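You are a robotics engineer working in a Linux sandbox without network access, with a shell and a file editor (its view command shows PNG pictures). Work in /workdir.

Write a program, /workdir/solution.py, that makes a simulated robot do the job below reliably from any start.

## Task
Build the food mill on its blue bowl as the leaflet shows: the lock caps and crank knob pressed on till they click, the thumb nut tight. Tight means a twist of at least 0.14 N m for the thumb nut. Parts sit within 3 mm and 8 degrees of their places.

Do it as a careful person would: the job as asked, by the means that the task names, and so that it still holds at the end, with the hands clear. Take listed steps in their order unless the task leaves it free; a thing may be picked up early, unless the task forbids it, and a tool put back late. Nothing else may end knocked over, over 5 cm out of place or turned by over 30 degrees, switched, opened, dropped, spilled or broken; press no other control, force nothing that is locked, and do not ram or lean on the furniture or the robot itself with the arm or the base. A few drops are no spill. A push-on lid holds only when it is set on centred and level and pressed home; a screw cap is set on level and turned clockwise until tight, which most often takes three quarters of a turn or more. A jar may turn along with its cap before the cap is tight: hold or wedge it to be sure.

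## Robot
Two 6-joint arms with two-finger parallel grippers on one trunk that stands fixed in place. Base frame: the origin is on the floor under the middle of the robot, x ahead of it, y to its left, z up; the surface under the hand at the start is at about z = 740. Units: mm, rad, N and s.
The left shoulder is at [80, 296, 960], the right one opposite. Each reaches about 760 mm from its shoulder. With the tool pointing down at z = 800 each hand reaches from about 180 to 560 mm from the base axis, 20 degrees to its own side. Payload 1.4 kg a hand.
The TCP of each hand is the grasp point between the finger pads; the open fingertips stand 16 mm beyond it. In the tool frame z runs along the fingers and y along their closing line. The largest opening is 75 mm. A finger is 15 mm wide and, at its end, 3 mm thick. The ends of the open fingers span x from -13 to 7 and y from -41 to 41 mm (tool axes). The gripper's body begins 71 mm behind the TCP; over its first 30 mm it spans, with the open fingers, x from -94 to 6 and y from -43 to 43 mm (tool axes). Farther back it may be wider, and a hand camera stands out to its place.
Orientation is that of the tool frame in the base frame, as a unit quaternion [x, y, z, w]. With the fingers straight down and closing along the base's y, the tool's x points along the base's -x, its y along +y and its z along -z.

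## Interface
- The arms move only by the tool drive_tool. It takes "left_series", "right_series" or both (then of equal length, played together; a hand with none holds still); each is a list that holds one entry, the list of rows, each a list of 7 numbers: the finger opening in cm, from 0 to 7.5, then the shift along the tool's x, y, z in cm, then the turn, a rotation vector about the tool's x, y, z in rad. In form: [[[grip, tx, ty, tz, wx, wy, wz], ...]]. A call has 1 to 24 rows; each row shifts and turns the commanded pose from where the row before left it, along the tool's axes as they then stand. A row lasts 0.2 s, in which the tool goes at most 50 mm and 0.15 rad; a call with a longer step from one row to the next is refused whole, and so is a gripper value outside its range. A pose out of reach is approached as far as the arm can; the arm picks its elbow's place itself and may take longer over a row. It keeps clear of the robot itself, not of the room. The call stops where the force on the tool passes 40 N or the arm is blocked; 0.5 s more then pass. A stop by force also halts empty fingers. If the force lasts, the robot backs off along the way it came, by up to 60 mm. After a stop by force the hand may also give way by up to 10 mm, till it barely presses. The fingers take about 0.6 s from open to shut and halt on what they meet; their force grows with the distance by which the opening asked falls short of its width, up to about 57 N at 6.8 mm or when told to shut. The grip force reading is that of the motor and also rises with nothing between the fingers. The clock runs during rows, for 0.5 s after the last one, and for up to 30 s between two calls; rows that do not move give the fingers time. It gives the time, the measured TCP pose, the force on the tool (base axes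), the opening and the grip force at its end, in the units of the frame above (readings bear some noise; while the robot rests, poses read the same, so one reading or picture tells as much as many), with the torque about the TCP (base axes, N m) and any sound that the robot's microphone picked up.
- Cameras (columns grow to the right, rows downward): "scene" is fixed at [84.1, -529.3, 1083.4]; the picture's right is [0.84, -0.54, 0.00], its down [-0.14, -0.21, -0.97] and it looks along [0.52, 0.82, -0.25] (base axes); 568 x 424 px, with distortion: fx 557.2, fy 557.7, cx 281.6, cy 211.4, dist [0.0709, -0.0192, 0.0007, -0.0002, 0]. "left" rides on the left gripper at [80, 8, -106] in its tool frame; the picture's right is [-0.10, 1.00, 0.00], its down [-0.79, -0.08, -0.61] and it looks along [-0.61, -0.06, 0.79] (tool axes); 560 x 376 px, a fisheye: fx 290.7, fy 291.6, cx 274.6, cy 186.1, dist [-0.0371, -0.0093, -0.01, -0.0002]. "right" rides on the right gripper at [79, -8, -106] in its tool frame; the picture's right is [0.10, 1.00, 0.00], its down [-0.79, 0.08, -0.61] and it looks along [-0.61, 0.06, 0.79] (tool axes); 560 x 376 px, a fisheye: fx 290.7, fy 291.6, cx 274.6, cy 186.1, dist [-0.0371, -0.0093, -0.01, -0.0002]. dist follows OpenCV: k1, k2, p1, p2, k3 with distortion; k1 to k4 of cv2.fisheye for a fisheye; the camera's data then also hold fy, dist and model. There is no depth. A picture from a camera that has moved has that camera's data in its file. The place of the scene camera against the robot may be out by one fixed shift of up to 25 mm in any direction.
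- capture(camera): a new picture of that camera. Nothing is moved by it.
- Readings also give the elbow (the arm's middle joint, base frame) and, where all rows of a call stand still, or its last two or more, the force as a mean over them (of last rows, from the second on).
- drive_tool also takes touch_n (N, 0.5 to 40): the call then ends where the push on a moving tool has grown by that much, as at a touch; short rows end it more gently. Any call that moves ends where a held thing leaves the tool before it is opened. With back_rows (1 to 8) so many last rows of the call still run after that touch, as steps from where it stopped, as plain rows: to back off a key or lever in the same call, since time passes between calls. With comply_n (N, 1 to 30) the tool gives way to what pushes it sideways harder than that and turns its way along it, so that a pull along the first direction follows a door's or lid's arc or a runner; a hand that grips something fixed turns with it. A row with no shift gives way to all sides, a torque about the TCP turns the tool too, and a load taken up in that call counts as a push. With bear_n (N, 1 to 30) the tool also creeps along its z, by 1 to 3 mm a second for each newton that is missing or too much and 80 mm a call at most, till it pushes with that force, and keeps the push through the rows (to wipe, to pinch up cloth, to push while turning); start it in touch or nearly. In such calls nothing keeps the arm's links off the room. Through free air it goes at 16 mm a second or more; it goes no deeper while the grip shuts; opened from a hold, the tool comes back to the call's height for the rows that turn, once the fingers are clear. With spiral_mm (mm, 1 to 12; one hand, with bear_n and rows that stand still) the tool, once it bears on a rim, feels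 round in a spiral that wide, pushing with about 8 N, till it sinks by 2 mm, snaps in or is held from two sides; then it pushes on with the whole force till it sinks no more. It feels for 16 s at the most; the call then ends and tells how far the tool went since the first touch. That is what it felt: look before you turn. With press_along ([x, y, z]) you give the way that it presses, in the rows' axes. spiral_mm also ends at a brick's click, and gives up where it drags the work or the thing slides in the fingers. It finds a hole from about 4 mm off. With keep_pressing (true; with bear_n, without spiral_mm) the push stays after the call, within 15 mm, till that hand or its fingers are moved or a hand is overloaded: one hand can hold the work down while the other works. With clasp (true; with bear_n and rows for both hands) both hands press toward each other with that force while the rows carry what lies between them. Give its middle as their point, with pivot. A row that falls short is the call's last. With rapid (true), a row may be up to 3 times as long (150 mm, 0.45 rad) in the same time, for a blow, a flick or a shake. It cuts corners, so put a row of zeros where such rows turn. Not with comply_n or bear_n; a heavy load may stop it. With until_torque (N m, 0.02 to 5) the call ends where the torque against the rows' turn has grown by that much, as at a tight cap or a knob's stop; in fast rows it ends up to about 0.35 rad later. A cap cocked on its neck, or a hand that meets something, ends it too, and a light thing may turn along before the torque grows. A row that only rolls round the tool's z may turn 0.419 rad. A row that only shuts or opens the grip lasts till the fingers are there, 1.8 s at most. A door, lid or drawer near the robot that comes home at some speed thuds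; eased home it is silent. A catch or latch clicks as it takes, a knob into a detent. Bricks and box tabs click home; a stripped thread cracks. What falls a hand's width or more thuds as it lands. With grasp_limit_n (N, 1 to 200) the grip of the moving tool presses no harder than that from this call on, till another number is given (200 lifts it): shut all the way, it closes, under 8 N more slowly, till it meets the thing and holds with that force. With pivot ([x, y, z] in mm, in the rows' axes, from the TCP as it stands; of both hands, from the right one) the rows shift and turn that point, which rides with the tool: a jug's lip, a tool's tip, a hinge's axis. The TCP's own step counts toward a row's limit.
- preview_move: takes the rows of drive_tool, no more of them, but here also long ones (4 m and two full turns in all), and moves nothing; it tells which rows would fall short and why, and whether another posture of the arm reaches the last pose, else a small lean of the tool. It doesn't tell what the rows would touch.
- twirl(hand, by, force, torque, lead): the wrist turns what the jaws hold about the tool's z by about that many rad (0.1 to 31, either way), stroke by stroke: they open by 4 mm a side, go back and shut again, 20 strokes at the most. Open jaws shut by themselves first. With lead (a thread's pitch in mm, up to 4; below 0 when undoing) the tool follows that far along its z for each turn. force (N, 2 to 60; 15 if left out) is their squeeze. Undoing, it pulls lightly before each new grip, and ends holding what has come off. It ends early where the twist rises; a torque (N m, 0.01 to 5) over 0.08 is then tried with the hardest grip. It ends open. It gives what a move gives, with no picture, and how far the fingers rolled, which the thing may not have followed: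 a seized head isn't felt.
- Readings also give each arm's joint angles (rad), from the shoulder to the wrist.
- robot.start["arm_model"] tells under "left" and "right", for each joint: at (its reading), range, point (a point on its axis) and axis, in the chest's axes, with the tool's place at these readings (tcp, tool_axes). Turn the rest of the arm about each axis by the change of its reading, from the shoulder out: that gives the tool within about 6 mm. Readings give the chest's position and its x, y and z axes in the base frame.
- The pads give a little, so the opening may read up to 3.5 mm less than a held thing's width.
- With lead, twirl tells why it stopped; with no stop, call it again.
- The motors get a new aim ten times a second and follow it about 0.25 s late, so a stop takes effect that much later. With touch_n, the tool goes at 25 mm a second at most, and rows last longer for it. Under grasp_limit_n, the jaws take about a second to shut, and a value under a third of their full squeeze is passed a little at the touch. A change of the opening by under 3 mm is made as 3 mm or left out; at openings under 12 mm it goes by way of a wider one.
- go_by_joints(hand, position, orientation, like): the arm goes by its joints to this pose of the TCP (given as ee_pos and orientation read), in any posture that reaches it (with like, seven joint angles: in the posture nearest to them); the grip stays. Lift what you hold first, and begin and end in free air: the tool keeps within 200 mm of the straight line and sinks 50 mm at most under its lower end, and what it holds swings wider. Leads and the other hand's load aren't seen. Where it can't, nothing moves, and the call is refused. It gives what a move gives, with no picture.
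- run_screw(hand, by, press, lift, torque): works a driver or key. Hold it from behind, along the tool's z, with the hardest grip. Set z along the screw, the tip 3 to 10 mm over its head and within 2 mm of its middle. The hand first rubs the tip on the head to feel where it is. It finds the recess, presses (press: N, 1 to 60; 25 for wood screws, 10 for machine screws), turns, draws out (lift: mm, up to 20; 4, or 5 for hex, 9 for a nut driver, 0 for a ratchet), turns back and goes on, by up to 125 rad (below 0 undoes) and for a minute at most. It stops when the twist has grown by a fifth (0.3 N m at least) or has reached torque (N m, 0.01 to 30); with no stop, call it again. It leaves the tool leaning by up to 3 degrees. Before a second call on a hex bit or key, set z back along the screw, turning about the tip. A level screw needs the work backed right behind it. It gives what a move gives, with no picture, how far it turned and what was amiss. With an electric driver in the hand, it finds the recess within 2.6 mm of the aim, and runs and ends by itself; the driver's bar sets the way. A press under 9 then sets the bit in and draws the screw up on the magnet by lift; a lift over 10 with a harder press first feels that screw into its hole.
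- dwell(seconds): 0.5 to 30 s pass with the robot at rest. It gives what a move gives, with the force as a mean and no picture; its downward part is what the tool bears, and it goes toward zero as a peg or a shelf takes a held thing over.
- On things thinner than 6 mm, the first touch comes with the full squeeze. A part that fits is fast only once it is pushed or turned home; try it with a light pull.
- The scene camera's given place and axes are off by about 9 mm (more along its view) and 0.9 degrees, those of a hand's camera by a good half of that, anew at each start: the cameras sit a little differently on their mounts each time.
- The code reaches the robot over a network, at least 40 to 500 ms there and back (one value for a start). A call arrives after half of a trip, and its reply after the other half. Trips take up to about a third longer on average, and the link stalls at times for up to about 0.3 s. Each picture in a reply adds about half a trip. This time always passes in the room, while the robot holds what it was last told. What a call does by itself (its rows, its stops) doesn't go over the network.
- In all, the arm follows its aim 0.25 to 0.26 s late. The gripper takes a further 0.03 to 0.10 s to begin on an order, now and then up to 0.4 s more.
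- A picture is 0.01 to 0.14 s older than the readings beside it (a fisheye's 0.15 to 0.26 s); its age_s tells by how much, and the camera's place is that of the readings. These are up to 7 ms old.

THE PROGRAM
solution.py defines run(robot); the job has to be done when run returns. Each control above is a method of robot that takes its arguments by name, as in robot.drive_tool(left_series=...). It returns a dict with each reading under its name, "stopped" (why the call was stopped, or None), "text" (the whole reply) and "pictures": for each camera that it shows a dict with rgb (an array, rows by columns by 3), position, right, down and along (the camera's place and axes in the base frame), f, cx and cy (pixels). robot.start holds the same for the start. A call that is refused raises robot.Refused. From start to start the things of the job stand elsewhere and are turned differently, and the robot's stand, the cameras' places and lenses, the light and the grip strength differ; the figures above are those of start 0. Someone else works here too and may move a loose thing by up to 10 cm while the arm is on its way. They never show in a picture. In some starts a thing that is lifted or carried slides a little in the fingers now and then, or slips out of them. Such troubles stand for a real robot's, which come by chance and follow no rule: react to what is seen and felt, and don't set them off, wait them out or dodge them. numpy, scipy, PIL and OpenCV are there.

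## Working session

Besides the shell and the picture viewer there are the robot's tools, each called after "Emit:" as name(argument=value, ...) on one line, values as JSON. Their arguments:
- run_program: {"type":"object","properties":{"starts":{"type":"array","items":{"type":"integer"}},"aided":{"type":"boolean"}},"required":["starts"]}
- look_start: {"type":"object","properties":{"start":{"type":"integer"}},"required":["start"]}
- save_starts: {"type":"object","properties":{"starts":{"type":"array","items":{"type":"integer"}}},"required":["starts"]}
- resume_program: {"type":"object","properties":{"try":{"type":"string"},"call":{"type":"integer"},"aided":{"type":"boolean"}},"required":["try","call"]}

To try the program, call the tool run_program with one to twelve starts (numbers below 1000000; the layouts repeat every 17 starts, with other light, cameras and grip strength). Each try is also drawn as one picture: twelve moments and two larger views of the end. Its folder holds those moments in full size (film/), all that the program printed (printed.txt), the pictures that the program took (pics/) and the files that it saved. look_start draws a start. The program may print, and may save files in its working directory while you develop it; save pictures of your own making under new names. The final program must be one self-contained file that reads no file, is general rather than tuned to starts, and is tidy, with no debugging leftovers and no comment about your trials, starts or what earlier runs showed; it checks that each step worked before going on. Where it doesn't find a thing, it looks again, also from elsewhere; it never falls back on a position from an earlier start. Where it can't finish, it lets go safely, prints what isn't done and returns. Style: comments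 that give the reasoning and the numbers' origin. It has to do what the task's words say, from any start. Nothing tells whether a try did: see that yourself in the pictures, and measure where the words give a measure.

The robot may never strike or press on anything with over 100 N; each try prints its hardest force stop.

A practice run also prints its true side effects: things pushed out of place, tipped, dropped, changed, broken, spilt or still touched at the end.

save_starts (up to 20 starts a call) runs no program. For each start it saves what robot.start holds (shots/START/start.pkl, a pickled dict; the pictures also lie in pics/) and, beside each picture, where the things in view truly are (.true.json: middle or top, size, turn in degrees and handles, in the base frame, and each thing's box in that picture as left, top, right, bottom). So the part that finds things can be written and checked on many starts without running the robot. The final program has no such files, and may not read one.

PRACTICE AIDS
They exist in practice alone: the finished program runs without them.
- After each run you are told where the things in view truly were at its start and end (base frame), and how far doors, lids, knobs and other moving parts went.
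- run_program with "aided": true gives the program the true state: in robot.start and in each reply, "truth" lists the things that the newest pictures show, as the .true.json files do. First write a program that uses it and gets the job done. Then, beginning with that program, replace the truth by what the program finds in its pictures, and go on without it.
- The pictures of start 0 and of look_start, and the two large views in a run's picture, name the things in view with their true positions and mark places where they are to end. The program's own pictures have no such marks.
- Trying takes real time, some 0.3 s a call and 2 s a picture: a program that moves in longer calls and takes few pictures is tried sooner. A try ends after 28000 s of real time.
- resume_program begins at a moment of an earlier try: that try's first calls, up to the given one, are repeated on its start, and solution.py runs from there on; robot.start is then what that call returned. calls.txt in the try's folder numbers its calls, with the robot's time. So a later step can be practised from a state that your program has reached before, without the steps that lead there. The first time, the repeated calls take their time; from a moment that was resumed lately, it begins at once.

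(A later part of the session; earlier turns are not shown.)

Emit:
run_program(starts=[130,131,132,133,134,135,136,137,138,139,140,141], aided=true)

```text
start 130: the program ran to its end; ended at 1893 s after 1450 calls; force stops 0; side effects: none; picture: runs/058_start130/film.png
truly, at the start (base frame, mm): mill bowl middle [538.0, 150.0, 771.0], turned -89.0 degrees; mill hopper middle [586.0, 352.0, 786.0], turned -72.0 degrees; sieve disc middle [640.0, -144.0, 754.0], turned -39.0 degrees; mill rotor middle [603.0, 0.0, 790.0], turned -54.0 degrees; rotor spring middle [453.0, 257.0, 750.0], turned -30.0 degrees; spring collar middle [327.0, 281.0, 745.0], turned -25.0 degrees; mill bridge middle [474.0, -70.0, 745.0], turned 26.0 degrees; mill crank middle [415.0, 304.0, 753.0], turned 59.0 degrees; lock cap middle [389.0, 241.0, 748.0], turned -160.0 degrees; lock cap middle [322.0, 121.0, 748.0], turned -25.0 degrees; thumb nut middle [397.0, 115.0, 751.0], turned 94.0 degrees; crank knob middle [337.0, 66.0, 751.0], turned -65.0 degrees; red tin lid middle [359.0, -271.0, 746.0], turned -91.0 degrees; annatto tin middle [444.0, -272.0, 764.0], turned -91.0 degrees; orange tin lid middle [358.0, -351.0, 746.0], turned -91.0 degrees; thyme tin middle [443.0, -352.0, 764.0], turned -91.0 degrees
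truly, at the end (base frame, mm): mill bowl middle [538.0, 150.0, 771.0], turned -90.0 degrees; mill hopper middle [537.0, 149.0, 830.0], turned -44.0 degrees; sieve disc middle [537.0, 148.0, 801.0], turned 6.0 degrees; mill rotor middle [538.0, 148.0, 840.0], turned -142.0 degrees; mill bridge middle [537.0, 149.0, 860.0], turned -44.0 degrees; mill crank middle [520.0, 133.0, 881.0], turned -141.0 degrees; lock cap middle [590.0, 99.0, 873.0], turned -160.0 degrees; lock cap middle [484.0, 199.0, 873.0], turned -5.0 degrees; thumb nut middle [538.0, 148.0, 890.0], turned 18.0 degrees; crank knob middle [501.0, 117.0, 890.0], turned 179.0 degrees; green tin lid middle [356.0, -431.0, 746.0], turned -91.0 degrees; orange tin lid middle [358.0, -351.0, 746.0], turned -91.0 degrees; chili tin middle [441.0, -432.0, 764.0], turned -91.0 degrees; thyme tin middle [443.0, -352.0, 764.0], turned -91.0 degrees; red tin lid middle [359.0, -271.0, 746.0], turned -91.0 degrees; annatto tin middle [444.0, -272.0, 764.0], turned -91.0 degrees
The food mill is built.

start 131: the program ran to its end; ended at 1873 s after 1471 calls; force stops 0; side effects: none; picture: runs/058_start131/film.png
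truly, at the start (base frame, mm): mill bowl middle [560.0, 146.0, 771.0], turned -91.0 degrees; mill hopper middle [549.0, 383.0, 786.0], turned -131.0 degrees; sieve disc middle [657.0, -167.0, 754.0], turned -37.0 degrees; mill rotor middle [376.0, 51.0, 790.0], turned 71.0 degrees; rotor spring middle [465.0, 242.0, 750.0], turned 162.0 degrees; spring collar middle [435.0, 287.0, 745.0], turned -84.0 degrees; mill bridge middle [513.0, -104.0, 745.0], turned -141.0 degrees; mill crank middle [346.0, 402.0, 753.0], turned -108.0 degrees; lock cap middle [412.0, 214.0, 748.0], turned -113.0 degrees; lock cap middle [588.0, 1.0, 748.0], turned -108.0 degrees; thumb nut middle [522.0, 18.0, 751.0], turned 35.0 degrees; crank knob middle [346.0, 324.0, 751.0], turned -122.0 degrees; red tin lid middle [359.0, -271.0, 746.0], turned -91.0 degrees; annatto tin middle [444.0, -272.0, 764.0], turned -91.0 degrees; orange tin lid middle [358.0, -351.0, 746.0], turned -91.0 degrees; thyme tin middle [443.0, -352.0, 764.0], turned -91.0 degrees
truly, at the end (base frame, mm): mill bowl middle [561.0, 147.0, 771.0], turned -92.0 degrees; mill hopper middle [560.0, 147.0, 830.0], turned 177.0 degrees; sieve disc middle [561.0, 147.0, 801.0], turned -2.0 degrees; mill rotor middle [561.0, 147.0, 840.0], turned 154.0 degrees; rotor spring middle [560.0, 147.0, 834.0], turned -178.0 degrees; spring collar middle [560.0, 147.0, 849.0], turned -34.0 degrees; mill bridge middle [560.0, 147.0, 860.0], turned -3.0 degrees; mill crank middle [541.0, 134.0, 881.0], turned -146.0 degrees; lock cap middle [633.0, 144.0, 873.0], turned -114.0 degrees; lock cap middle [487.0, 151.0, 873.0], turned -96.0 degrees; thumb nut middle [561.0, 147.0, 890.0], turned 121.0 degrees; crank knob middle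 [521.0, 120.0, 890.0], turned 156.0 degrees; green tin lid middle [356.0, -431.0, 746.0], turned -91.0 degrees; orange tin lid middle [358.0, -351.0, 746.0], turned -91.0 degrees; chili tin middle [441.0, -432.0, 764.0], turned -91.0 degrees; thyme tin middle [443.0, -352.0, 764.0], turned -91.0 degrees
The food mill is built.

start 132: the program ran to its end; ended at 1502 s after 1414 calls; force stops 0; side effects: none; picture: runs/058_start132/film.png
truly, at the start (base frame, mm): mill bowl middle [552.0, 141.0, 771.0], turned -104.0 degrees; mill hopper middle [590.0, 355.0, 786.0], turned -76.0 degrees; sieve disc middle [639.0, -139.0, 754.0], turned 37.0 degrees; mill rotor middle [593.0, -14.0, 790.0], turned -54.0 degrees; rotor spring middle [351.0, -168.0, 750.0], turned 94.0 degrees; spring collar middle [332.0, 415.0, 745.0], turned 42.0 degrees; mill bridge middle [478.0, -90.0, 745.0], turned -169.0 degrees; mill crank middle [403.0, 421.0, 753.0], turned 160.0 degrees; lock cap middle [366.0, 293.0, 748.0], turned 57.0 degrees; lock cap middle [386.0, 73.0, 748.0], turned 105.0 degrees; thumb nut middle [404.0, 211.0, 751.0], turned 48.0 degrees; crank knob middle [349.0, 107.0, 751.0], turned 68.0 degrees; green tin lid middle [356.0, -431.0, 746.0], turned -91.0 degrees; orange tin lid middle [358.0, -351.0, 746.0], turned -91.0 degrees; chili tin middle [441.0, -432.0, 764.0], turned -91.0 degrees; thyme tin middle [443.0, -352.0, 764.0], turned -91.0 degrees
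truly, at the end (base frame, mm): mill bowl middle [554.0, 140.0, 771.0], turned -104.0 degrees; mill hopper middle [553.0, 139.0, 830.0], turned -32.0 degrees; sieve disc middle [555.0, 140.0, 801.0], turned 87.0 degrees; mill rotor middle [554.0, 140.0, 840.0], turned 42.0 degrees; mill bridge middle [554.0, 140.0, 860.0], turned 148.0 degrees; mill crank middle [538.0, 122.0, 881.0], turned -135.0 degrees; lock cap middle [615.0, 100.0, 873.0], turned 41.0 degrees; lock cap middle [492.0, 178.0, 873.0], turned 118.0 degrees; thumb nut middle [554.0, 140.0, 890.0], turned 142.0 degrees; crank knob middle [520.0, 105.0, 890.0], turned 160.0 degrees; green tin lid middle [356.0, -431.0, 746.0], turned -91.0 degrees; orange tin lid middle [358.0, -351.0, 746.0], turned -91.0 degrees; chili tin middle [441.0, -432.0, 764.0], turned -91.0 degrees; thyme tin middle [443.0, -352.0, 764.0], turned -91.0 degrees; red tin lid middle [359.0, -271.0, 746.0], turned -91.0 degrees; annatto tin middle [444.0, -272.0, 764.0], turned -91.0 degrees
The food mill is built.

start 133: the program ran to its end; ended at 1809 s after 1540 calls; force stops 0; side effects: none; picture: runs/058_start133/film.png
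truly, at the start (base frame, mm): mill bowl middle [514.0, 123.0, 771.0], turned -111.0 degrees; mill hopper middle [554.0, 319.0, 786.0], turned -75.0 degrees; sieve disc middle [642.0, -178.0, 754.0], turned 57.0 degrees; mill rotor middle [539.0, -51.0, 790.0], turned -51.0 degrees; rotor spring middle [385.0, 60.0, 750.0], turned -27.0 degrees; spring collar middle [295.0, 62.0, 745.0], turned -55.0 degrees; mill bridge middle [415.0, -156.0, 745.0], turned 93.0 degrees; mill crank middle [350.0, 153.0, 753.0], turned -4.0 degrees; lock cap middle [433.0, -44.0, 748.0], turned 73.0 degrees; lock cap middle [463.0, -251.0, 748.0], turned -43.0 degrees; thumb nut middle [440.0, 237.0, 751.0], turned -65.0 degrees; crank knob middle [299.0, 276.0, 751.0], turned 119.0 degrees; red tin lid middle [324.0, -306.0, 746.0], turned -91.0 degrees; annatto tin middle [409.0, -307.0, 764.0], turned -91.0 degrees; orange tin lid middle [322.0, -386.0, 746.0], turned -91.0 degrees; thyme tin middle [407.0, -387.0, 764.0], turned -91.0 degrees
truly, at the end (base frame, mm): mill bowl middle [515.0, 122.0, 771.0], turned -110.0 degrees; mill hopper middle [516.0, 121.0, 830.0], turned -38.0 degrees; sieve disc middle [517.0, 121.0, 801.0], turned 118.0 degrees; mill rotor middle [517.0, 121.0, 840.0], turned -150.0 degrees; rotor spring middle [516.0, 120.0, 834.0], turned -82.0 degrees; spring collar middle [517.0, 121.0, 849.0], turned -148.0 degrees; mill bridge middle [516.0, 121.0, 860.0], turned 142.0 degrees; mill crank middle [497.0, 108.0, 881.0], turned -148.0 degrees; lock cap middle [573.0, 77.0, 873.0], turned 89.0 degrees; lock cap middle [458.0, 166.0, 873.0], turned 10.0 degrees; thumb nut middle [517.0, 121.0, 890.0], turned 168.0 degrees; crank knob middle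 [476.0, 95.0, 890.0], turned 164.0 degrees; orange tin lid middle [322.0, -386.0, 746.0], turned -91.0 degrees; green tin lid middle [321.0, -466.0, 746.0], turned -91.0 degrees; thyme tin middle [407.0, -387.0, 764.0], turned -91.0 degrees; chili tin middle [406.0, -467.0, 764.0], turned -91.0 degrees
Setback: the spring is not where it was seen.
The food mill is built.

start 134: the program ran to its end; ended at 1535 s after 1495 calls; force stops 0; side effects: none; picture: runs/058_start134/film.png
truly, at the start (base frame, mm): mill bowl middle [481.0, 92.0, 771.0], turned -96.0 degrees; mill hopper middle [573.0, 342.0, 786.0], turned 44.0 degrees; sieve disc middle [317.0, -215.0, 754.0], turned 116.0 degrees; mill rotor middle [550.0, -85.0, 790.0], turned -43.0 degrees; rotor spring middle [387.0, -29.0, 750.0], turned 116.0 degrees; spring collar middle [296.0, 334.0, 745.0], turned -30.0 degrees; mill bridge middle [485.0, -134.0, 745.0], turned -35.0 degrees; mill crank middle [399.0, 300.0, 753.0], turned 122.0 degrees; lock cap middle [290.0, 17.0, 748.0], turned 168.0 degrees; lock cap middle [283.0, 124.0, 748.0], turned 7.0 degrees; thumb nut middle [244.0, -102.0, 751.0], turned 38.0 degrees; crank knob middle [331.0, -71.0, 751.0], turned -13.0 degrees; annatto tin middle [373.0, -343.0, 764.0], turned -91.0 degrees; red tin lid middle [288.0, -341.0, 746.0], turned -91.0 degrees; thyme tin middle [372.0, -423.0, 764.0], turned -91.0 degrees; orange tin lid middle [287.0, -421.0, 746.0], turned -91.0 degrees
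truly, at the end (base frame, mm): mill bowl middle [481.0, 92.0, 771.0], turned -97.0 degrees; mill hopper middle [481.0, 91.0, 830.0], turned -15.0 degrees; sieve disc middle [482.0, 91.0, 801.0], turned 154.0 degrees; mill rotor middle [482.0, 91.0, 840.0], turned 33.0 degrees; rotor spring middle [483.0, 91.0, 834.0], turned -144.0 degrees; spring collar middle [482.0, 91.0, 849.0], turned -36.0 degrees; mill bridge middle [482.0, 91.0, 860.0], turned -15.0 degrees; mill crank middle [463.0, 77.0, 881.0], turned -146.0 degrees; lock cap middle [411.0, 110.0, 875.0], turned -180.0 degrees; lock cap middle [552.0, 72.0, 873.0], turned 26.0 degrees; thumb nut middle [482.0, 91.0, 890.0], turned 168.0 degrees; crank knob middle [443.0, 63.0, 890.0], turned 168.0 degrees; thyme tin middle [372.0, -423.0, 764.0], turned -91.0 degrees; orange tin lid middle [287.0, -421.0, 746.0], turned -91.0 degrees; annatto tin middle [373.0, -343.0, 764.0], turned -91.0 degrees; red tin lid middle [288.0, -341.0, 746.0], turned -91.0 degrees
The food mill is built.

start 135: the program ran to its end; ended at 1841 s after 1408 calls; force stops 0; side effects: none; picture: runs/058_start135/film.png
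truly, at the start (base frame, mm): mill bowl middle [515.0, 191.0, 771.0], turned -112.0 degrees; mill hopper middle [461.0, 423.0, 786.0], turned -58.0 degrees; sieve disc middle [449.0, -2.0, 754.0], turned 161.0 degrees; mill rotor middle [584.0, 15.0, 790.0], turned -47.0 degrees; rotor spring middle [340.0, 28.0, 750.0], turned -4.0 degrees; spring collar middle [348.0, 214.0, 745.0], turned -105.0 degrees; mill bridge middle [329.0, -112.0, 745.0], turned -147.0 degrees; mill crank middle [371.0, 128.0, 753.0], turned 162.0 degrees; lock cap middle [360.0, 64.0, 748.0], turned -82.0 degrees; lock cap middle [311.0, -3.0, 748.0], turned -27.0 degrees; thumb nut middle [561.0, -130.0, 751.0], turned 154.0 degrees; crank knob middle [325.0, 279.0, 751.0], turned 156.0 degrees; green tin lid middle [321.0, -395.0, 746.0], turned -91.0 degrees; chili tin middle [406.0, -397.0, 764.0], turned -91.0 degrees; orange tin lid middle [322.0, -315.0, 746.0], turned -91.0 degrees; spacer tube middle [318.0, -615.0, 765.0], turned -91.0 degrees
truly, at the end (base frame, mm): mill bowl middle [516.0, 193.0, 771.0], turned -117.0 degrees; mill hopper middle [517.0, 193.0, 830.0], turned -34.0 degrees; sieve disc middle [518.0, 192.0, 801.0], turned 177.0 degrees; mill rotor middle [518.0, 193.0, 840.0], turned -97.0 degrees; rotor spring middle [518.0, 193.0, 834.0], turned -24.0 degrees; spring collar middle [518.0, 193.0, 849.0], turned -162.0 degrees; mill bridge middle [517.0, 192.0, 860.0], turned 146.0 degrees; mill crank middle [499.0, 207.0, 881.0], turned 141.0 degrees; lock cap middle [577.0, 151.0, 873.0], turned -56.0 degrees; lock cap middle [456.0, 234.0, 873.0], turned 10.0 degrees; thumb nut middle [518.0, 193.0, 890.0], turned 138.0 degrees; crank knob middle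 [480.0, 223.0, 890.0], turned 130.0 degrees; green tin lid middle [321.0, -395.0, 746.0], turned -91.0 degrees; chili tin middle [406.0, -397.0, 764.0], turned -91.0 degrees; orange tin lid middle [322.0, -315.0, 746.0], turned -91.0 degrees; thyme tin middle [407.0, -317.0, 764.0], turned -91.0 degrees
The food mill is built.

start 136: the program ran to its end; ended at 1526 s after 1444 calls; force stops 0; side effects: none; picture: runs/058_start136/film.png
truly, at the start (base frame, mm): mill bowl middle [525.0, 252.0, 771.0], turned -91.0 degrees; mill hopper middle [553.0, 457.0, 786.0], turned -79.0 degrees; sieve disc middle [614.0, -77.0, 754.0], turned -123.0 degrees; mill rotor middle [570.0, 109.0, 790.0], turned -51.0 degrees; rotor spring middle [348.0, 419.0, 750.0], turned 7.0 degrees; spring collar middle [342.0, 238.0, 745.0], turned -31.0 degrees; mill bridge middle [449.0, -15.0, 745.0], turned 49.0 degrees; mill crank middle [382.0, 536.0, 753.0], turned 162.0 degrees; lock cap middle [413.0, 94.0, 748.0], turned 126.0 degrees; lock cap middle [384.0, 294.0, 748.0], turned 119.0 degrees; thumb nut middle [409.0, 190.0, 751.0], turned 179.0 degrees; crank knob middle [300.0, 105.0, 751.0], turned -149.0 degrees; red tin lid middle [324.0, -165.0, 746.0], turned -91.0 degrees; annatto tin middle [409.0, -166.0, 764.0], turned -91.0 degrees; orange tin lid middle [322.0, -245.0, 746.0], turned -91.0 degrees; thyme tin middle [407.0, -246.0, 764.0], turned -91.0 degrees
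truly, at the end (base frame, mm): mill bowl middle [526.0, 254.0, 771.0], turned -93.0 degrees; mill hopper middle [526.0, 254.0, 830.0], turned -169.0 degrees; sieve disc middle [526.0, 255.0, 801.0], turned -101.0 degrees; mill rotor middle [526.0, 255.0, 840.0], turned -76.0 degrees; rotor spring middle [526.0, 255.0, 834.0], turned -73.0 degrees; spring collar middle [526.0, 255.0, 849.0], turned -67.0 degrees; mill bridge middle [526.0, 255.0, 860.0], turned 11.0 degrees; mill crank middle [520.0, 278.0, 881.0], turned 104.0 degrees; lock cap middle [454.0, 240.0, 873.0], turned 154.0 degrees; thumb nut middle [526.0, 255.0, 890.0], turned 111.0 degrees; crank knob middle [514.0, 302.0, 890.0], turned -164.0 degrees; green tin lid middle [321.0, -324.0, 746.0], turned -91.0 degrees; chili tin middle [406.0, -326.0, 764.0], turned -91.0 degrees; spacer tube middle [318.0, -544.0, 765.0], turned -91.0 degrees; basil tin middle [403.0, -546.0, 766.0], turned -91.0 degrees; orange tin lid middle [322.0, -245.0, 746.0], turned -91.0 degrees
Setback: the disc is not where it was seen.
The food mill is built.

start 137: the program ran to its end; ended at 2184 s after 1620 calls; force stops 0; side effects: none; picture: runs/058_start137/film.png
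truly, at the start (base frame, mm): mill bowl middle [517.0, 151.0, 771.0], turned -95.0 degrees; mill hopper middle [565.0, 402.0, 786.0], turned 151.0 degrees; sieve disc middle [661.0, -114.0, 754.0], turned 120.0 degrees; mill rotor middle [565.0, -28.0, 790.0], turned -34.0 degrees; rotor spring middle [371.0, 309.0, 750.0], turned 60.0 degrees; spring collar middle [420.0, 287.0, 745.0], turned -24.0 degrees; mill bridge middle [427.0, -141.0, 745.0], turned 49.0 degrees; mill crank middle [360.0, 448.0, 753.0], turned -118.0 degrees; lock cap middle [476.0, 21.0, 748.0], turned 60.0 degrees; lock cap middle [336.0, 255.0, 748.0], turned 20.0 degrees; thumb nut middle [386.0, -106.0, 751.0], turned -135.0 degrees; crank knob middle [358.0, 53.0, 751.0], turned 75.0 degrees; green tin lid middle [356.0, -431.0, 746.0], turned -91.0 degrees; orange tin lid middle [358.0, -351.0, 746.0], turned -91.0 degrees; chili tin middle [441.0, -432.0, 764.0], turned -91.0 degrees; thyme tin middle [443.0, -352.0, 764.0], turned -91.0 degrees
truly, at the end (base frame, mm): mill bowl middle [518.0, 149.0, 771.0], turned -96.0 degrees; mill hopper middle [518.0, 150.0, 830.0], turned 147.0 degrees; sieve disc middle [519.0, 150.0, 801.0], turned 153.0 degrees; mill rotor middle [519.0, 150.0, 840.0], turned 39.0 degrees; mill bridge middle [519.0, 150.0, 860.0], turned -33.0 degrees; mill crank middle [501.0, 134.0, 881.0], turned -140.0 degrees; lock cap middle [457.0, 190.0, 873.0], turned 74.0 degrees; lock cap middle [579.0, 110.0, 873.0], turned 21.0 degrees; thumb nut middle [519.0, 150.0, 890.0], turned -30.0 degrees; crank knob middle [482.0, 118.0, 890.0], turned 170.0 degrees; green tin lid middle [356.0, -431.0, 746.0], turned -91.0 degrees; orange tin lid middle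 [358.0, -351.0, 746.0], turned -91.0 degrees; chili tin middle [441.0, -432.0, 764.0], turned -91.0 degrees; thyme tin middle [443.0, -352.0, 764.0], turned -91.0 degrees; red tin lid middle [359.0, -271.0, 746.0], turned -91.0 degrees; annatto tin middle [444.0, -272.0, 764.0], turned -91.0 degrees
The food mill is built.

start 138: the program ran to its end; ended at 1697 s after 1493 calls; force stops 0; side effects: none; picture: runs/058_start138/film.png
truly, at the start (base frame, mm): mill bowl middle [560.0, 146.0, 771.0], turned -91.0 degrees; mill hopper middle [589.0, 351.0, 786.0], turned -79.0 degrees; sieve disc middle [653.0, -117.0, 754.0], turned -83.0 degrees; mill rotor middle [598.0, 11.0, 790.0], turned -51.0 degrees; rotor spring middle [368.0, 372.0, 750.0], turned -2.0 degrees; spring collar middle [459.0, 418.0, 745.0], turned -98.0 degrees; mill bridge middle [492.0, -75.0, 745.0], turned -120.0 degrees; mill crank middle [473.0, 244.0, 753.0], turned 38.0 degrees; lock cap middle [326.0, -90.0, 748.0], turned -162.0 degrees; lock cap middle [584.0, -70.0, 748.0], turned -166.0 degrees; thumb nut middle [526.0, -172.0, 751.0], turned -27.0 degrees; crank knob middle [404.0, 297.0, 751.0], turned 10.0 degrees; red tin lid middle [359.0, -271.0, 746.0], turned -91.0 degrees; annatto tin middle [444.0, -272.0, 764.0], turned -91.0 degrees; orange tin lid middle [358.0, -351.0, 746.0], turned -91.0 degrees; thyme tin middle [443.0, -352.0, 764.0], turned -91.0 degrees
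truly, at the end (base frame, mm): mill bowl middle [565.0, 147.0, 771.0], turned -93.0 degrees; mill hopper middle [565.0, 147.0, 830.0], turned 178.0 degrees; sieve disc middle [566.0, 148.0, 801.0], turned -20.0 degrees; mill rotor middle [567.0, 147.0, 840.0], turned 164.0 degrees; rotor spring middle [567.0, 147.0, 834.0], turned -176.0 degrees; spring collar middle [567.0, 147.0, 849.0], turned 82.0 degrees; mill bridge middle [566.0, 147.0, 860.0], turned -2.0 degrees; mill crank middle [550.0, 130.0, 881.0], turned -135.0 degrees; lock cap middle [638.0, 144.0, 873.0], turned -117.0 degrees; lock cap middle [492.0, 151.0, 873.0], turned -141.0 degrees; thumb nut middle [567.0, 147.0, 890.0], turned -142.0 degrees; crank knob middle [533.0, 113.0, 890.0], turned 175.0 degrees; green tin lid middle [356.0, -431.0, 746.0], turned -91.0 degrees; orange tin lid middle [358.0, -351.0, 746.0], turned -91.0 degrees; chili tin middle [441.0, -432.0, 764.0], turned -91.0 degrees; thyme tin middle [443.0, -352.0, 764.0], turned -91.0 degrees
Setback: a pose is out of the left arm's reach.
The food mill is built.

start 139: the program ran to its end; ended at 1960 s after 1519 calls; force stops 0; side effects: none; picture: runs/058_start139/film.png
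truly, at the start (base frame, mm): mill bowl middle [527.0, 228.0, 771.0], turned 48.0 degrees; mill hopper middle [629.0, 386.0, 786.0], turned -13.0 degrees; sieve disc middle [715.0, -166.0, 754.0], turned -44.0 degrees; mill rotor middle [639.0, -33.0, 790.0], turned -86.0 degrees; rotor spring middle [440.0, 148.0, 750.0], turned 22.0 degrees; spring collar middle [395.0, 298.0, 745.0], turned -112.0 degrees; mill bridge middle [444.0, -101.0, 745.0], turned 52.0 degrees; mill crank middle [435.0, 378.0, 753.0], turned 120.0 degrees; lock cap middle [442.0, -175.0, 748.0], turned -172.0 degrees; lock cap middle [425.0, 200.0, 748.0], turned -131.0 degrees; thumb nut middle [456.0, 59.0, 751.0], turned -114.0 degrees; crank knob middle [536.0, -6.0, 751.0], turned -46.0 degrees; green tin lid middle [427.0, -431.0, 746.0], turned -91.0 degrees; orange tin lid middle [428.0, -351.0, 746.0], turned -91.0 degrees; red tin lid middle [430.0, -271.0, 746.0], turned -91.0 degrees; chili tin middle [512.0, -432.0, 764.0], turned -91.0 degrees
truly, at the end (base frame, mm): mill bowl middle [527.0, 234.0, 771.0], turned 50.0 degrees; mill hopper middle [528.0, 235.0, 830.0], turned -26.0 degrees; sieve disc middle [529.0, 236.0, 801.0], turned -61.0 degrees; mill rotor middle [530.0, 236.0, 840.0], turned -75.0 degrees; rotor spring middle [529.0, 235.0, 834.0], turned 6.0 degrees; mill bridge middle [529.0, 235.0, 860.0], turned 154.0 degrees; mill crank middle [507.0, 241.0, 881.0], turned 165.0 degrees; lock cap middle [594.0, 203.0, 873.0], turned -138.0 degrees; lock cap middle [463.0, 267.0, 873.0], turned -140.0 degrees; thumb nut middle [530.0, 236.0, 890.0], turned -122.0 degrees; crank knob middle [483.0, 247.0, 890.0], turned 161.0 degrees; green tin lid middle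 [427.0, -431.0, 746.0], turned -91.0 degrees; orange tin lid middle [428.0, -351.0, 746.0], turned -91.0 degrees; red tin lid middle [430.0, -271.0, 746.0], turned -91.0 degrees; chili tin middle [512.0, -432.0, 764.0], turned -91.0 degrees; thyme tin middle [513.0, -352.0, 764.0], turned -91.0 degrees
Setback: the rotor is not where it was seen.
The food mill is built.

start 140: the program ran to its end; ended at 1632 s after 1583 calls; force stops 0; side effects: none; picture: runs/058_start140/film.png
truly, at the start (base frame, mm): mill bowl middle [561.0, 209.0, 771.0], turned -68.0 degrees; mill hopper middle [624.0, 386.0, 786.0], turned -79.0 degrees; sieve disc middle [636.0, -104.0, 754.0], turned 42.0 degrees; mill rotor middle [495.0, -54.0, 790.0], turned -135.0 degrees; rotor spring middle [502.0, 317.0, 750.0], turned 2.0 degrees; spring collar middle [494.0, 79.0, 745.0], turned -9.0 degrees; mill bridge middle [404.0, -101.0, 745.0], turned 138.0 degrees; mill crank middle [410.0, 323.0, 753.0], turned -44.0 degrees; lock cap middle [415.0, 51.0, 748.0], turned -160.0 degrees; lock cap middle [558.0, -2.0, 748.0], turned -54.0 degrees; thumb nut middle [465.0, 137.0, 751.0], turned -6.0 degrees; crank knob middle [512.0, 28.0, 751.0], turned 144.0 degrees; red tin lid middle [394.0, -235.0, 746.0], turned -91.0 degrees; annatto tin middle [479.0, -237.0, 764.0], turned -91.0 degrees; orange tin lid middle [393.0, -315.0, 746.0], turned -91.0 degrees; thyme tin middle [478.0, -317.0, 764.0], turned -91.0 degrees
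truly, at the end (base frame, mm): mill bowl middle [565.0, 209.0, 771.0], turned -70.0 degrees; mill hopper middle [565.0, 210.0, 830.0], turned -176.0 degrees; sieve disc middle [565.0, 211.0, 801.0], turned 14.0 degrees; mill rotor middle [565.0, 211.0, 840.0], turned -170.0 degrees; rotor spring middle [565.0, 210.0, 834.0], turned -90.0 degrees; spring collar middle [565.0, 211.0, 849.0], turned -60.0 degrees; mill bridge middle [565.0, 210.0, 860.0], turned -176.0 degrees; mill crank middle [556.0, 189.0, 881.0], turned -112.0 degrees; lock cap middle [492.0, 205.0, 873.0], turned -141.0 degrees; lock cap middle [638.0, 214.0, 873.0], turned -34.0 degrees; thumb nut middle [565.0, 211.0, 890.0], turned -132.0 degrees; crank knob middle [547.0, 166.0, 890.0], turned -156.0 degrees; green tin lid middle [392.0, -395.0, 746.0], turned -91.0 degrees; orange tin lid middle [393.0, -315.0, 746.0], turned -91.0 degrees; chili tin middle [477.0, -397.0, 764.0], turned -91.0 degrees; thyme tin middle [478.0, -317.0, 764.0], turned -91.0 degrees
The food mill is built.

start 141: the program ran to its end; ended at 1423 s after 1384 calls; force stops 0; side effects: none; picture: runs/058_start141/film.png
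truly, at the start (base frame, mm): mill bowl middle [539.0, 165.0, 771.0], turned -91.0 degrees; mill hopper middle [480.0, 399.0, 786.0], turned -154.0 degrees; sieve disc middle [656.0, -142.0, 754.0], turned 159.0 degrees; mill rotor middle [609.0, 1.0, 790.0], turned -47.0 degrees; rotor spring middle [398.0, 203.0, 750.0], turned 82.0 degrees; spring collar middle [324.0, 353.0, 745.0], turned 41.0 degrees; mill bridge middle [451.0, -49.0, 745.0], turned -106.0 degrees; mill crank middle [350.0, 283.0, 753.0], turned 42.0 degrees; lock cap middle [364.0, 111.0, 748.0], turned -169.0 degrees; lock cap middle [348.0, -31.0, 748.0], turned -107.0 degrees; thumb nut middle [357.0, -118.0, 751.0], turned -101.0 degrees; crank knob middle [334.0, 78.0, 751.0], turned 106.0 degrees; red tin lid middle [359.0, -271.0, 746.0], turned -91.0 degrees; annatto tin middle [444.0, -272.0, 764.0], turned -91.0 degrees; orange tin lid middle [358.0, -351.0, 746.0], turned -91.0 degrees; thyme tin middle [443.0, -352.0, 764.0], turned -91.0 degrees
truly, at the end (base frame, mm): mill bowl middle [540.0, 164.0, 771.0], turned -92.0 degrees; mill hopper middle [541.0, 165.0, 830.0], turned 162.0 degrees; sieve disc middle [542.0, 165.0, 801.0], turned -154.0 degrees; mill rotor middle [542.0, 165.0, 840.0], turned 161.0 degrees; rotor spring middle [542.0, 164.0, 834.0], turned -70.0 degrees; mill bridge middle [541.0, 165.0, 860.0], turned -18.0 degrees; mill crank middle [525.0, 149.0, 881.0], turned -138.0 degrees; lock cap middle [472.0, 188.0, 873.0], turned 175.0 degrees; lock cap middle [610.0, 142.0, 873.0], turned -77.0 degrees; thumb nut middle [542.0, 165.0, 890.0], turned 144.0 degrees; crank knob middle [507.0, 132.0, 890.0], turned -180.0 degrees; green tin lid middle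 [356.0, -431.0, 746.0], turned -91.0 degrees; orange tin lid middle [358.0, -351.0, 746.0], turned -91.0 degrees; chili tin middle [441.0, -432.0, 764.0], turned -91.0 degrees; thyme tin middle [443.0, -352.0, 764.0], turned -91.0 degrees; red tin lid middle [359.0, -271.0, 746.0], turned -91.0 degrees
The food mill is built.
```

```bash
cd /workdir && cat show.sh && grep -n -A22 "== cap" runs/058_start134/trace.txt | cut -c1-230 | head -70
```

```text
#!/bin/bash
# condensed trace
grep -vE "  look|hover miss|seen at|CHECKPOINT" /workdir/runs/$1/trace.txt | sed -E 's/hopper est.*true/hop/; s/true z//' | cut -c1-${2:-170}
204:[487] == cap
205-[487] CHECKPOINT 7_487 call 638 cpu 50 peak 223 MB clock [593.8]
206-[490]   look l bow:0.81 hop:0.57 bri:0.00! cra:0.89 cap:0.94 cap:0.82
207-[490]  pick left pitch 28 cap est [280.6 123.6 748.4] y-3 t0.1 z740.2 true [283 124 748] y7 t0 z740
208-[492]   look l bow:0.75 hop:0.94 bri:0.00! cap:0.84
209-[495]   look l bow:0.77 hop:0.90 bri:0.00! cap:0.74
210-[500]   look l bow:0.77 hop:0.87 bri:0.00! cap:0.71
211-[500]  picked left open 15.4 slid [ 0.4 -0.7 -1.1  0.7  1.1 -0.1]
212-[504]   look l bow:0.00! bri:0.89 hop:0.88 cap:0.77
213-[507]   SURPRISE r cap
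214-[507]   look r bow:0.00! bri:0.97 cra:0.89 hop:0.81 cap:0.71
215-[510]   look l bow:0.00! bri:0.78 hop:0.36! cap:0.74
216-[512]   look r bow:0.00! bri:0.95 cra:0.86 hop:0.79 cap:0.85
217-[512]   seen at [68.4  3.2 95.6] tilt 1.5 play 0.08
218-[516]   hover miss [ 0.2 -0.  -0.2] F [ 3.19 -1.59  0.2 ]
219-[517]   look l bow:0.00! bri:0.85 hop:0.85 cap:0.74
220-[518]   look r bow:0.00! bri:0.96 cra:0.84 hop:0.80 cap:0.82
221-[518]   seen at [72.7  0.3 95. ] tilt 0.6 play -0.11
222-[522]   hover miss [-0.1  0.1  0.5] F [ 1.49 -0.75  0.81]
223-[523]   look l bow:0.00! bri:0.86 hop:0.88 cap:0.69
224-[525]   look r bow:0.00! bri:0.97 cra:0.85 hop:0.80 cap:0.82
225-[525]   seen at [73.6 -0.2 95.8] tilt 0.8 play 0.12
226-[531]  lower cap -> 0.7 at [ 3.  -1.1 -1. ] F [ 1.39 -0.22  6.35]
--
232:[539] == cap
233-[539] CHECKPOINT 8_539 call 706 cpu 54 peak 224 MB clock [653.5]
234-[543]   look l bow:0.78 hop:0.85 bri:0.79 kno:0.76 nut:0.00! cap:0.84
235-[543]  pick left pitch 22 cap est [287.7  15.8 748.4] y-0 t0.0 z740.2 true [290  17 748] y168 t0 z740
236-[545]   look l bow:0.71 hop:0.81 bri:0.94 cap:0.71
237-[548]   look l bow:0.73 hop:0.96 cap:0.75
238-[554]   look l bow:0.65 hop:0.86 bri:0.97 cap:0.72
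239-[554]  picked left open 15.7 slid [ 0.2 -0.5 -0.7 -0.   0.2 -0.1]
240-[556]   look l bow:0.77 bri:0.74 hop:0.82 cap:0.84
241-[558]   look r bow:0.96 bri:0.90 hop:0.80 cap:0.90
242-[560]   look l bow:0.85 bri:0.80 hop:0.82 cap:0.79
243-[561]   look r bow:0.95! bri:0.89 hop:0.78 cap:0.95
244-[561]   seen at [-75.5  -2.5 101.7] tilt 1.1 play 0.07
245-[567]   hover miss [-0.5 -0.1 -0.6] F [ 0.74 -0.58 -0.86]
246-[568]   look l bow:0.80 bri:0.79 hop:0.84 cap:0.73
247-[569]   look r bow:0.96! bri:0.88 hop:0.79 cap:0.74
248-[569]   seen at [-75.1  -0.7  94. ] tilt 1.0 play 0.02
249-[575]   hover miss [ 0.8 -0.4  0.3] F [0.44 0.07 1.35]
250-[576]   look l bow:0.88 bri:0.81 hop:0.82 cap:0.82
251-[577]   look r bow:0.92! bri:0.89 hop:0.79 cap:1.00
252-[577]   seen at [-73.6  -0.6  96.3] tilt 0.5 play -0.22
253-[583]   hover miss [-0.7  0.3 -0.8] F [ 1.49 -0.93  0.34]
254-[584]   look l bow:0.84 bri:0.85 hop:0.84 cap:0.79
```

```bash
cd /workdir && cat src/k_build.py
```

```text
# ----------------------------------------------------------------------------------------------
# Building the mill, in the leaflet's order.
# ----------------------------------------------------------------------------------------------

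# For each part: what carries it, the height of its foot over that one's, how far above that
# seat it first meets the mill, and how high over the seat it is brought in.
SEATS = {'hopper': ('bowl', 44, 10, 45), 'disc': ('hopper', 3, 10, 90), 'rotor': ('disc', 3, 26, 85),
         'spring': ('rotor', 34, 65, 85), 'collar': ('rotor', 54, 45, 65), 'bridge': ('hopper', 71, 34, 55),
         'cap': ('hopper', 81, 11, 35), 'crank': ('rotor', 77.5, 21, 45), 'nut': ('rotor', 95.5, 4, 35),
         'knob': ('crank', 6, 19.5, 40)}
CLICKING = ('cap', 'knob')          # they stand 2 mm proud until they click, at 8 to 19 N
HEX = 60 * DEG                      # the crank sits on a hexagon of the shaft
ATTEMPTS = 6                        # for each part


class Builder:
    def __init__(self, robot):
        self.cell = Cell(robot)
        self.finder = Finder(self.cell)
        self.porter = Porter(self.cell, self.finder)
        self.belief, self.hand = self.cell.belief, self.cell.left
        self.done = [self.cell.part('bowl')]
        self.shaken = False         # whether a setback may have moved the mill

    def carrier(self, part):
        return self.cell.part(SEATS[part.name][0])

    def goal(self, part):
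        return self.carrier(part).pose @ part.seat

    def seats(self, part):
        """The poses that the part may take, in the frame of what carries it."""
        carrier, height = self.carrier(part).pose, SEATS[part.name][1]
        ahead = self.hand.heading_to(carrier[:3, 3]) - yaw_of(carrier)
        if part.name == 'hopper':
            # With the ears toward the left arm, the fingers later close across the bridge.
            return [frame(rot_z(ahead + a * DEG), height * UP) for a in (0, 15, -15)]
        if part.name == 'cap':
            # The far post first: the camera hangs low over the near one meanwhile.
            first = [p.seat[0, 3] for p in self.done if p.name == 'cap']
            return [shift(-first[0] if first else math.copysign(POST_X, math.cos(ahead)), 0, height)]
        if part.name == 'crank':
            return [frame(rot_z(k * HEX), height * UP) for k in range(6)]
        return [shift(PIN_X * (part.name == 'knob'), 0, height)]

    # ---- keeping track of the mill

    def disturb(self, mm):
        """Admits that a touch may have shifted the mill, and moved what is loose in it."""
        steady = self.cell.part('bridge') in self.done
        play = {'bowl': ((1, 1, 0), 0), 'hopper': ((0.1, 0.1, 0), (0, 0, 1)), 'disc': ((0.4, 0.4, 0), 0),
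                'rotor': (0, (0, 0, 3)) if steady else ((0.5, 0.5, 0), (0.4, 0.4, 3)), 'crank': (0, (0, 0, 3))}
        for part in self.done:
            if part.name in play:
                self.belief.loosen(part, mm * spreads(*play[part.name]))

    def expect_mill(self, *views):
        if not any(fit.good for view in views for part, fit in view.fits.items() if part in self.done):
            raise Setback('the mill is not where it was seen')

    def views_of_mill(self, height, distance):
        """Pictures of the mill from above, from one side after the other."""
        self.cell.park(self.cell.right)
        for pitch, aside in ((5, 0), (25, 25), (20, -25), (20, 50), (20, -50)):
            self.cell.go_see(self.hand, apply(self.cell.part('bowl').pose, height * UP), distance, pitch * DEG, aside * DEG)
            yield self.cell.look(self.hand)

    def find_mill(self):
        """Makes sure where the mill stands and which way its ears point: a knock changes both."""
        cell = self.cell
        bowl, hopper, bridge = map(cell.part, ('bowl', 'hopper', 'bridge'))
        if hopper not in self.done:
            return self.porter.locate(bowl)
        views = []
        for view in self.views_of_mill(100, 300):
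            views.append(view)
            before = self.belief.snapshot()
            for mm in (2, 8, 25):
                self.belief.loosen(bowl, spreads((mm, mm, 0), 0))
                if cell.measure(view, [hopper], 0.5)[hopper].good:
                    break
                self.belief.restore(before)
            if len(views) > 1 and self.finder.find_turn(bridge if bridge in self.done else hopper, views, hopper, math.pi):
                return
        raise Setback('the mill can\'t be made out')

    def find_crank(self):
        """Looks from above how the crank and the rotor stand; gives the angle between their hexagons."""
        rotor, crank = self.cell.part('rotor'), self.cell.part('crank')
        self.disturb(0.7)
        seat = frame(rot_z(round(yaw_of(crank.local) / HEX) * HEX), SEATS['crank'][1] * UP)
        self.belief.put(crank, rotor, rotor.pose @ seat, spreads(0.5, (1, 1.5, 4)))
        # Once the knob is on, it hides much of the crank, and is itself the plainer mark;
        # the crank's own edges then make the turn exact.
        mark = next((part for part in self.cell.parts if part.parent is crank), crank)
        views = []
        for view in self.views_of_mill(110, 220):
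            views.append(view)
            if len(views) > 2 and self.finder.find_turn(mark, views, rotor):
                break
        else:
            raise Setback('the crank is not seen on the mill')
        if mark is not crank:
            for view in views:
                self.cell.measure(view, [crank])
        # The rotor's blades lie deep in the hopper and show faintly, so their fit is begun
        # from several turns within the hexagon's play.
        before, tries = self.belief.snapshot(), []
        for turn in np.arange(-12, 13, 6) * DEG:
            self.belief.spin(rotor, turn)
            self.belief.spin(crank, -turn)
            tries.append((sum(self.cell.measure(view, [rotor])[rotor].match for view in views), self.belief.snapshot()))
            self.belief.restore(before)
        self.belief.restore(max(tries, key=lambda each: each[0])[1])
        return wrap(yaw_of(crank.local), HEX)

    # ---- putting a part on

    def bring(self, part):
        """Brings the part over its seat, with the other camera watching."""
        cell, porter, hand, carrier = self.cell, self.porter, self.hand, self.carrier(part)
        meets, rise = SEATS[part.name][2:]
        hold, goal = porter.approach(part, [carrier.pose @ seat for seat in self.seats(part)], rise)
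        part.seat = inv(carrier.pose) @ goal
        porter.pick(hand, part, hold, 35 if part.parent is None else rise)
        cell.travel(hand, porter.tool_for(hand, raised(self.goal(part), rise)))
        self.disturb(0.5)
        self.expect_mill(porter.check_load(hand, [carrier]))
        hand.bound_for = [porter.tool_for(hand, raised(self.goal(part), z)) for z in (0, rise / 2)]
        cell.go_see(cell.right, apply(self.goal(part), max(meets, rise - 30) * UP), 270 if part.name == 'hopper' else 230, 62 * DEG)
        hand.bound_for = []
        cell.look(cell.right, [carrier, part])

    def look_twice(self, part):
        """Each camera is unsure along its own line of sight; the two cross at about 60 degrees."""
        carrier, bridge = self.carrier(part), self.cell.part('bridge')
        view = self.porter.check_load(self.hand, [carrier])
        # A touch on a post turns the hopper, which only the bridge seen from above shows.
        if part.name == 'cap' and bridge in view.fits and not view.fits[bridge].good:
            self.finder.find_turn(bridge, [view], carrier, math.pi)
        self.expect_mill(view, self.cell.look(self.cell.right, [carrier, part]))

    def insert(self, part):
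        """Lowers the part until it rests on its seat. The bores have about 0.5 mm of play; where
        one catches, the hand feels for it, and failing that lifts the part and measures again."""
        porter, hand = self.porter, self.hand
        level = SEATS[part.name][2] + 3
        # The soft arm tells a height to about 2 mm.
        seated = 6.5 if part.name in CLICKING else 2.5 if part.name == 'nut' else 4.5
        for tries in range(6):
            # Far out, the arm overshoots such a move by up to 11 mm.
            hand.line(porter.tool_for(hand, raised(self.goal(part), level + 7)), 6)
            for looks in range(4):
                self.look_twice(part)
                goal = self.goal(part)
                if looks and norm((part.pose - goal)[:2, 3]) < 0.45:
                    break
                porter.hover(hand, raised(goal, level), 0.4)
            height = porter.lower(hand, goal)
            if height > seated and (tries or part.name not in ('hopper', 'disc', 'bridge')):
                height = porter.feel(hand, goal)
                self.disturb(1.0)
                if height < seated:
                    porter.hover(hand, raised(goal, max(height, 1.0)), 1.0)
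            if height < -5 and not self.cell.clicked:
                raise Setback(f'the {part.name} has passed beside its seat')
            if height < seated or self.cell.clicked:
                return
            level, hand.aim = height + 3, hand.state.q
            self.disturb(0.5)
        raise Setback(f'the {part.name} catches {height:.0f} mm over its seat')

    def press(self, part, T, point, most):
        """From the tool's pose T, pushes harder and harder with a point of the tool, until the part
        clicks or bears 'most'. The push leans toward the bowl's foot, so that it can't tip the mill."""
        hand = self.hand
        inward = (self.cell.part('bowl').pose - self.goal(part))[:3, 3] * (1, 1, 0)
        direction = unit(unit(inward) * (norm(inward) - 42) / 125 - UP)
        q = hand.straight(T)[-1]
        for asked in range(12, 61, 6):      # about 0.6 of it arrives
            if self.cell.clicked or hand.force[2] > most:
                break
            hand.drive([hand.pushing(q, asked * direction, point)], 3)
            if hand.halted:
                return
        hand.drive([q], 2)

    def press_top(self, part):
        """Presses with the shut fingertips. Unlike a held part, a free one can't jam askew."""
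        cell, hand = self.cell, self.hand
        cell.park(cell.right)
        hold = self.porter.plan(hand, part, [part.pose], 45)[1]
        if hold is None:
            raise Setback(f'there is no way to reach the {part.name}')
        R, corner = hold.at(part.pose)[:3, :3], np.array([FINGER_FRONT - 1.5, 0, 16])

        def touching(height):
            return frame(R, apply(part.pose, (part.shape.height + height) * UP) - R @ corner)

        cell.travel(hand, touching(30), 60)
        for height in (17, 13):
            if not cell.look(hand, [part]).fits[part].good:
                raise Setback(f'the {part.name} is not seen on the mill')
            hand.line(touching(height), 6)
        # The fingers shut well above the part: if they slip over its edge, that sounds like its click.
        hand.set_grip(0, grasp_limit_n=15)
        hand.line(touching(6), 3)
        hand.settle(touching(4), corner, 1.0)
        self.press(part, touching(0), corner, 29)
        hand.line(raised(hand.pose, 40))
        if not cell.clicked:
            raise Setback(f'the {part.name} does not click')

    def check_seat(self, part):
        """Looks whether the part sits. Sideways its bore holds it; its height and lean may be amiss."""
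        cell, carrier = self.cell, self.carrier(part)
        if cell.dropped:
            raise Setback(f'the {part.name} was heard to fall')
        # A free crank droops by about 8 degrees until the nut is on.
        droop = 5 if part.name == 'crank' else 0
        # The spring's outline also fits one coil, or 7 mm, higher or lower.
        highest = 8 if part.name == 'spring' else 4.5 if part.name in ('crank', *CLICKING) else 2.5
        self.disturb(0.7)
        self.belief.loosen(part, spreads(1.5, (1.5, 1.5 + droop, 1.5)))
        self.belief.assume(carrier, part, part.seat, spreads((0.6, 0.6, FREE), FREE))
        seen, height, lean = False, FREE, FREE
        for hand, pitch in ((cell.left, None), (cell.right, None), (cell.left, 5), (cell.left, 30)):
            if pitch is not None:
                if seen and abs(height) < highest and lean < 5 + 2 * droop:
                    break
                self.belief.loosen(part, spreads((0, 0, 2), (2, 2, 0)))
                cell.go_see(hand, part.middle, 200, pitch * DEG)
            seen |= cell.look(hand, [carrier, part]).fits[part].good
            off = inv(part.seat) @ part.local
            height, lean = off[2, 3], tilt_of(off) / DEG
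        if not seen:
            raise Setback(f'the {part.name} is not seen on the mill')
        if abs(height) > highest or lean > 5 + 2 * droop:
            # Nothing can sit too low: then it is the bare seat that has passed for the part.
            part.astray = height < -highest
            raise Setback(f'the {part.name} sits {height:.1f} mm high and leans by {lean:.0f} degrees')
        self.belief.assume(carrier, part, part.seat, spreads((0.5, 0.5, 0.3), (0.3, FREE if droop else 0.3, FREE)))

    def present_crank(self):
        """The knob comes with the hand nearly level, whose camera would meet the mill if the
        crank's pin stood on the far side. So the shaft is turned on by its nut."""
        crank = self.cell.part('crank')
        for _ in range(3):
            off = wrap(yaw_of(crank.pose) - self.hand.heading_to(crank.pose[:3, 3]) - math.pi)
            if abs(off) < 85 * DEG:
                return
            Screwing(self, self.cell.part('nut')).turn_on((off - 45 * DEG) % (2 * math.pi))
            self.find_crank()

    def centre_crank(self, knob):
        """The hexagon has 12 degrees of play to either side, and the nut drags the crank to the
        end of it. So the crank is pushed back to the middle by its knob. The fingers stay loose:
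        a load along the knob would cock the crank, and the shaft would turn along."""
        porter, hand, rotor = self.porter, self.hand, self.cell.part('rotor')
        for _ in range(4):
            askew = self.find_crank()
            if abs(askew) < 3.5 * DEG:
                return
            way, obstacles = unit(cross(UP, knob.middle - rotor.middle)), self.cell.obstacles(knob)
            holds = [hold.turned(turn) for hold in holds_for('knob', knob.pose) for turn in ROUND]
            squares = [abs(hold.at(knob.pose)[:3, 1] @ way) for hold in holds]
            costs = [hold.cost + 4 / square + porter.strain(hand, hold, knob.pose, obstacles, 20, 45) if square > 0.5 else FREE
                     for hold, square in zip(holds, squares)]
            if min(costs) == FREE:
                raise Setback('there is no way to hold the knob')
            best = np.argmin(costs)
            porter.close_on(hand, knob, holds[best], 15)
            hand.set_grip(hand.state.opening + 4)
            # The finger first crosses a gap of about 2 mm.
            hand.line(turning(rotor.middle, -askew - math.copysign(2 / PIN_X / squares[best], askew)) @ hand.pose, 1)
            hand.set_grip(hand.state.opening + 10)
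            hand.line(raised(hand.pose, 45))
        raise Setback(f'the crank stays {askew / DEG:.0f} degrees askew on the shaft')

    def stays(self, part):
        """Whether an earlier attempt has left the part on so far that pulling it off might lift the mill."""
        if part.parent is not self.carrier(part) or part.name not in ('nut', *CLICKING):
            return False
        if part.astray or not self.cell.clicked:
            self.belief.loosen(part, spreads((0.5, 0.5, 2), 0))
            self.porter.locate(part)
        if part.parent is None:
            self.cell.clicked = False
            return False
        return self.cell.clicked or part.name == 'nut' or part.local[2, 3] < part.seat[2, 3] + 4.5

    def mount(self, part):
        """Puts the part on, going on from wherever an earlier attempt has left it."""
        if self.shaken or part.name in ('hopper', 'bridge'):
            self.find_mill()
        if part.name == 'knob' or part.name == 'nut' and self.shaken:
            self.find_crank()
        part.astray |= self.shaken and (part.parent is None or self.cell.dropped)
        self.shaken = self.cell.dropped = False
        if not self.stays(part):
            if part.name == 'knob':
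                self.present_crank()
            self.bring(part)
            self.insert(part)
            if part.name in CLICKING:
                self.press(part, self.porter.tool_for(self.hand, self.goal(part)), PADS[:3, 3], 20)
            if part.name != 'nut':
                self.porter.let_go(self.hand, self.carrier(part), 16 if part.name == 'hopper' else 10,
                                   (70 if part.name == 'disc' else 45) * UP)
        if part.name == 'nut':
            return Screwing(self, part).run()
        self.check_seat(part)
        if part.name in CLICKING and not self.cell.clicked:
            self.press_top(part)
        if part.name == 'knob':
            self.centre_crank(part)

    # ---- setbacks

    def withdraw(self, hand, blind):
        """Takes off any push, lifts the hand clear, and puts back on the table what it holds."""
        hand.bound_for = []
        hand.drive([hand.state.q], 1)
        part = hand.load
        if part is not None and (hand.emptied() or self.cell.clicked):
            hand.load = None
            if part.seat is not None and norm((part.pose - self.goal(part))[:2, 3]) < 6:
                self.belief.put(part, self.carrier(part), self.goal(part), spreads(2, 3))
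            else:
                self.finder.lay(part, landed(part.name, part.pose), 20, 20)
        if hand.load is None:
            hand.set_grip(min(hand.state.opening + 12, 75))
        # What is held may still be on the shaft, 65 mm down it at most.
        for rise in (90, 70, 45, 20):
            if hand.pose[2, 3] + rise < 1020 and hand.reach(raised(hand.pose, rise), hand.state.q, 0.2) is not None:
                hand.line(raised(hand.pose, rise), 12)
                break
        if hand.load is not None:
            self.porter.put_back(hand, blind)

    def recover(self):
        """Frees both hands; gives whether they are empty."""
        self.shaken = True
        for hand in self.cell.hands:
            for tries in range(4):
                try:
                    self.withdraw(hand, blind=tries > 0)
                    break
                except Setback as setback:
                    print(f'While clearing the {hand.side} hand: {setback}.')
        return all(hand.load is None for hand in self.cell.hands)

    def persist(self, step, *arguments):
        """Tries a step until it works; gives whether it did."""
        for _ in range(ATTEMPTS):
            try:
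                step(*arguments)
                return True
            except Setback as setback:
                print(f'Setback: {setback}.')
                if not self.recover():
                    break
        return False

    def clear_hands(self):
        for hand in self.cell.hands:
            self.cell.park(hand)

    def build(self):
        if self.persist(self.finder.survey):
            for part in self.cell.parts[1:]:
                self.cell.clicked = False
                if not self.persist(self.mount, part):
                    break
                self.done.append(part)
        self.persist(self.clear_hands)
        missing = [part.name for part in self.cell.parts if part not in self.done]
        print('Not put on: ' + ', '.join(missing) + '.' if missing else 'The food mill is built.')
```

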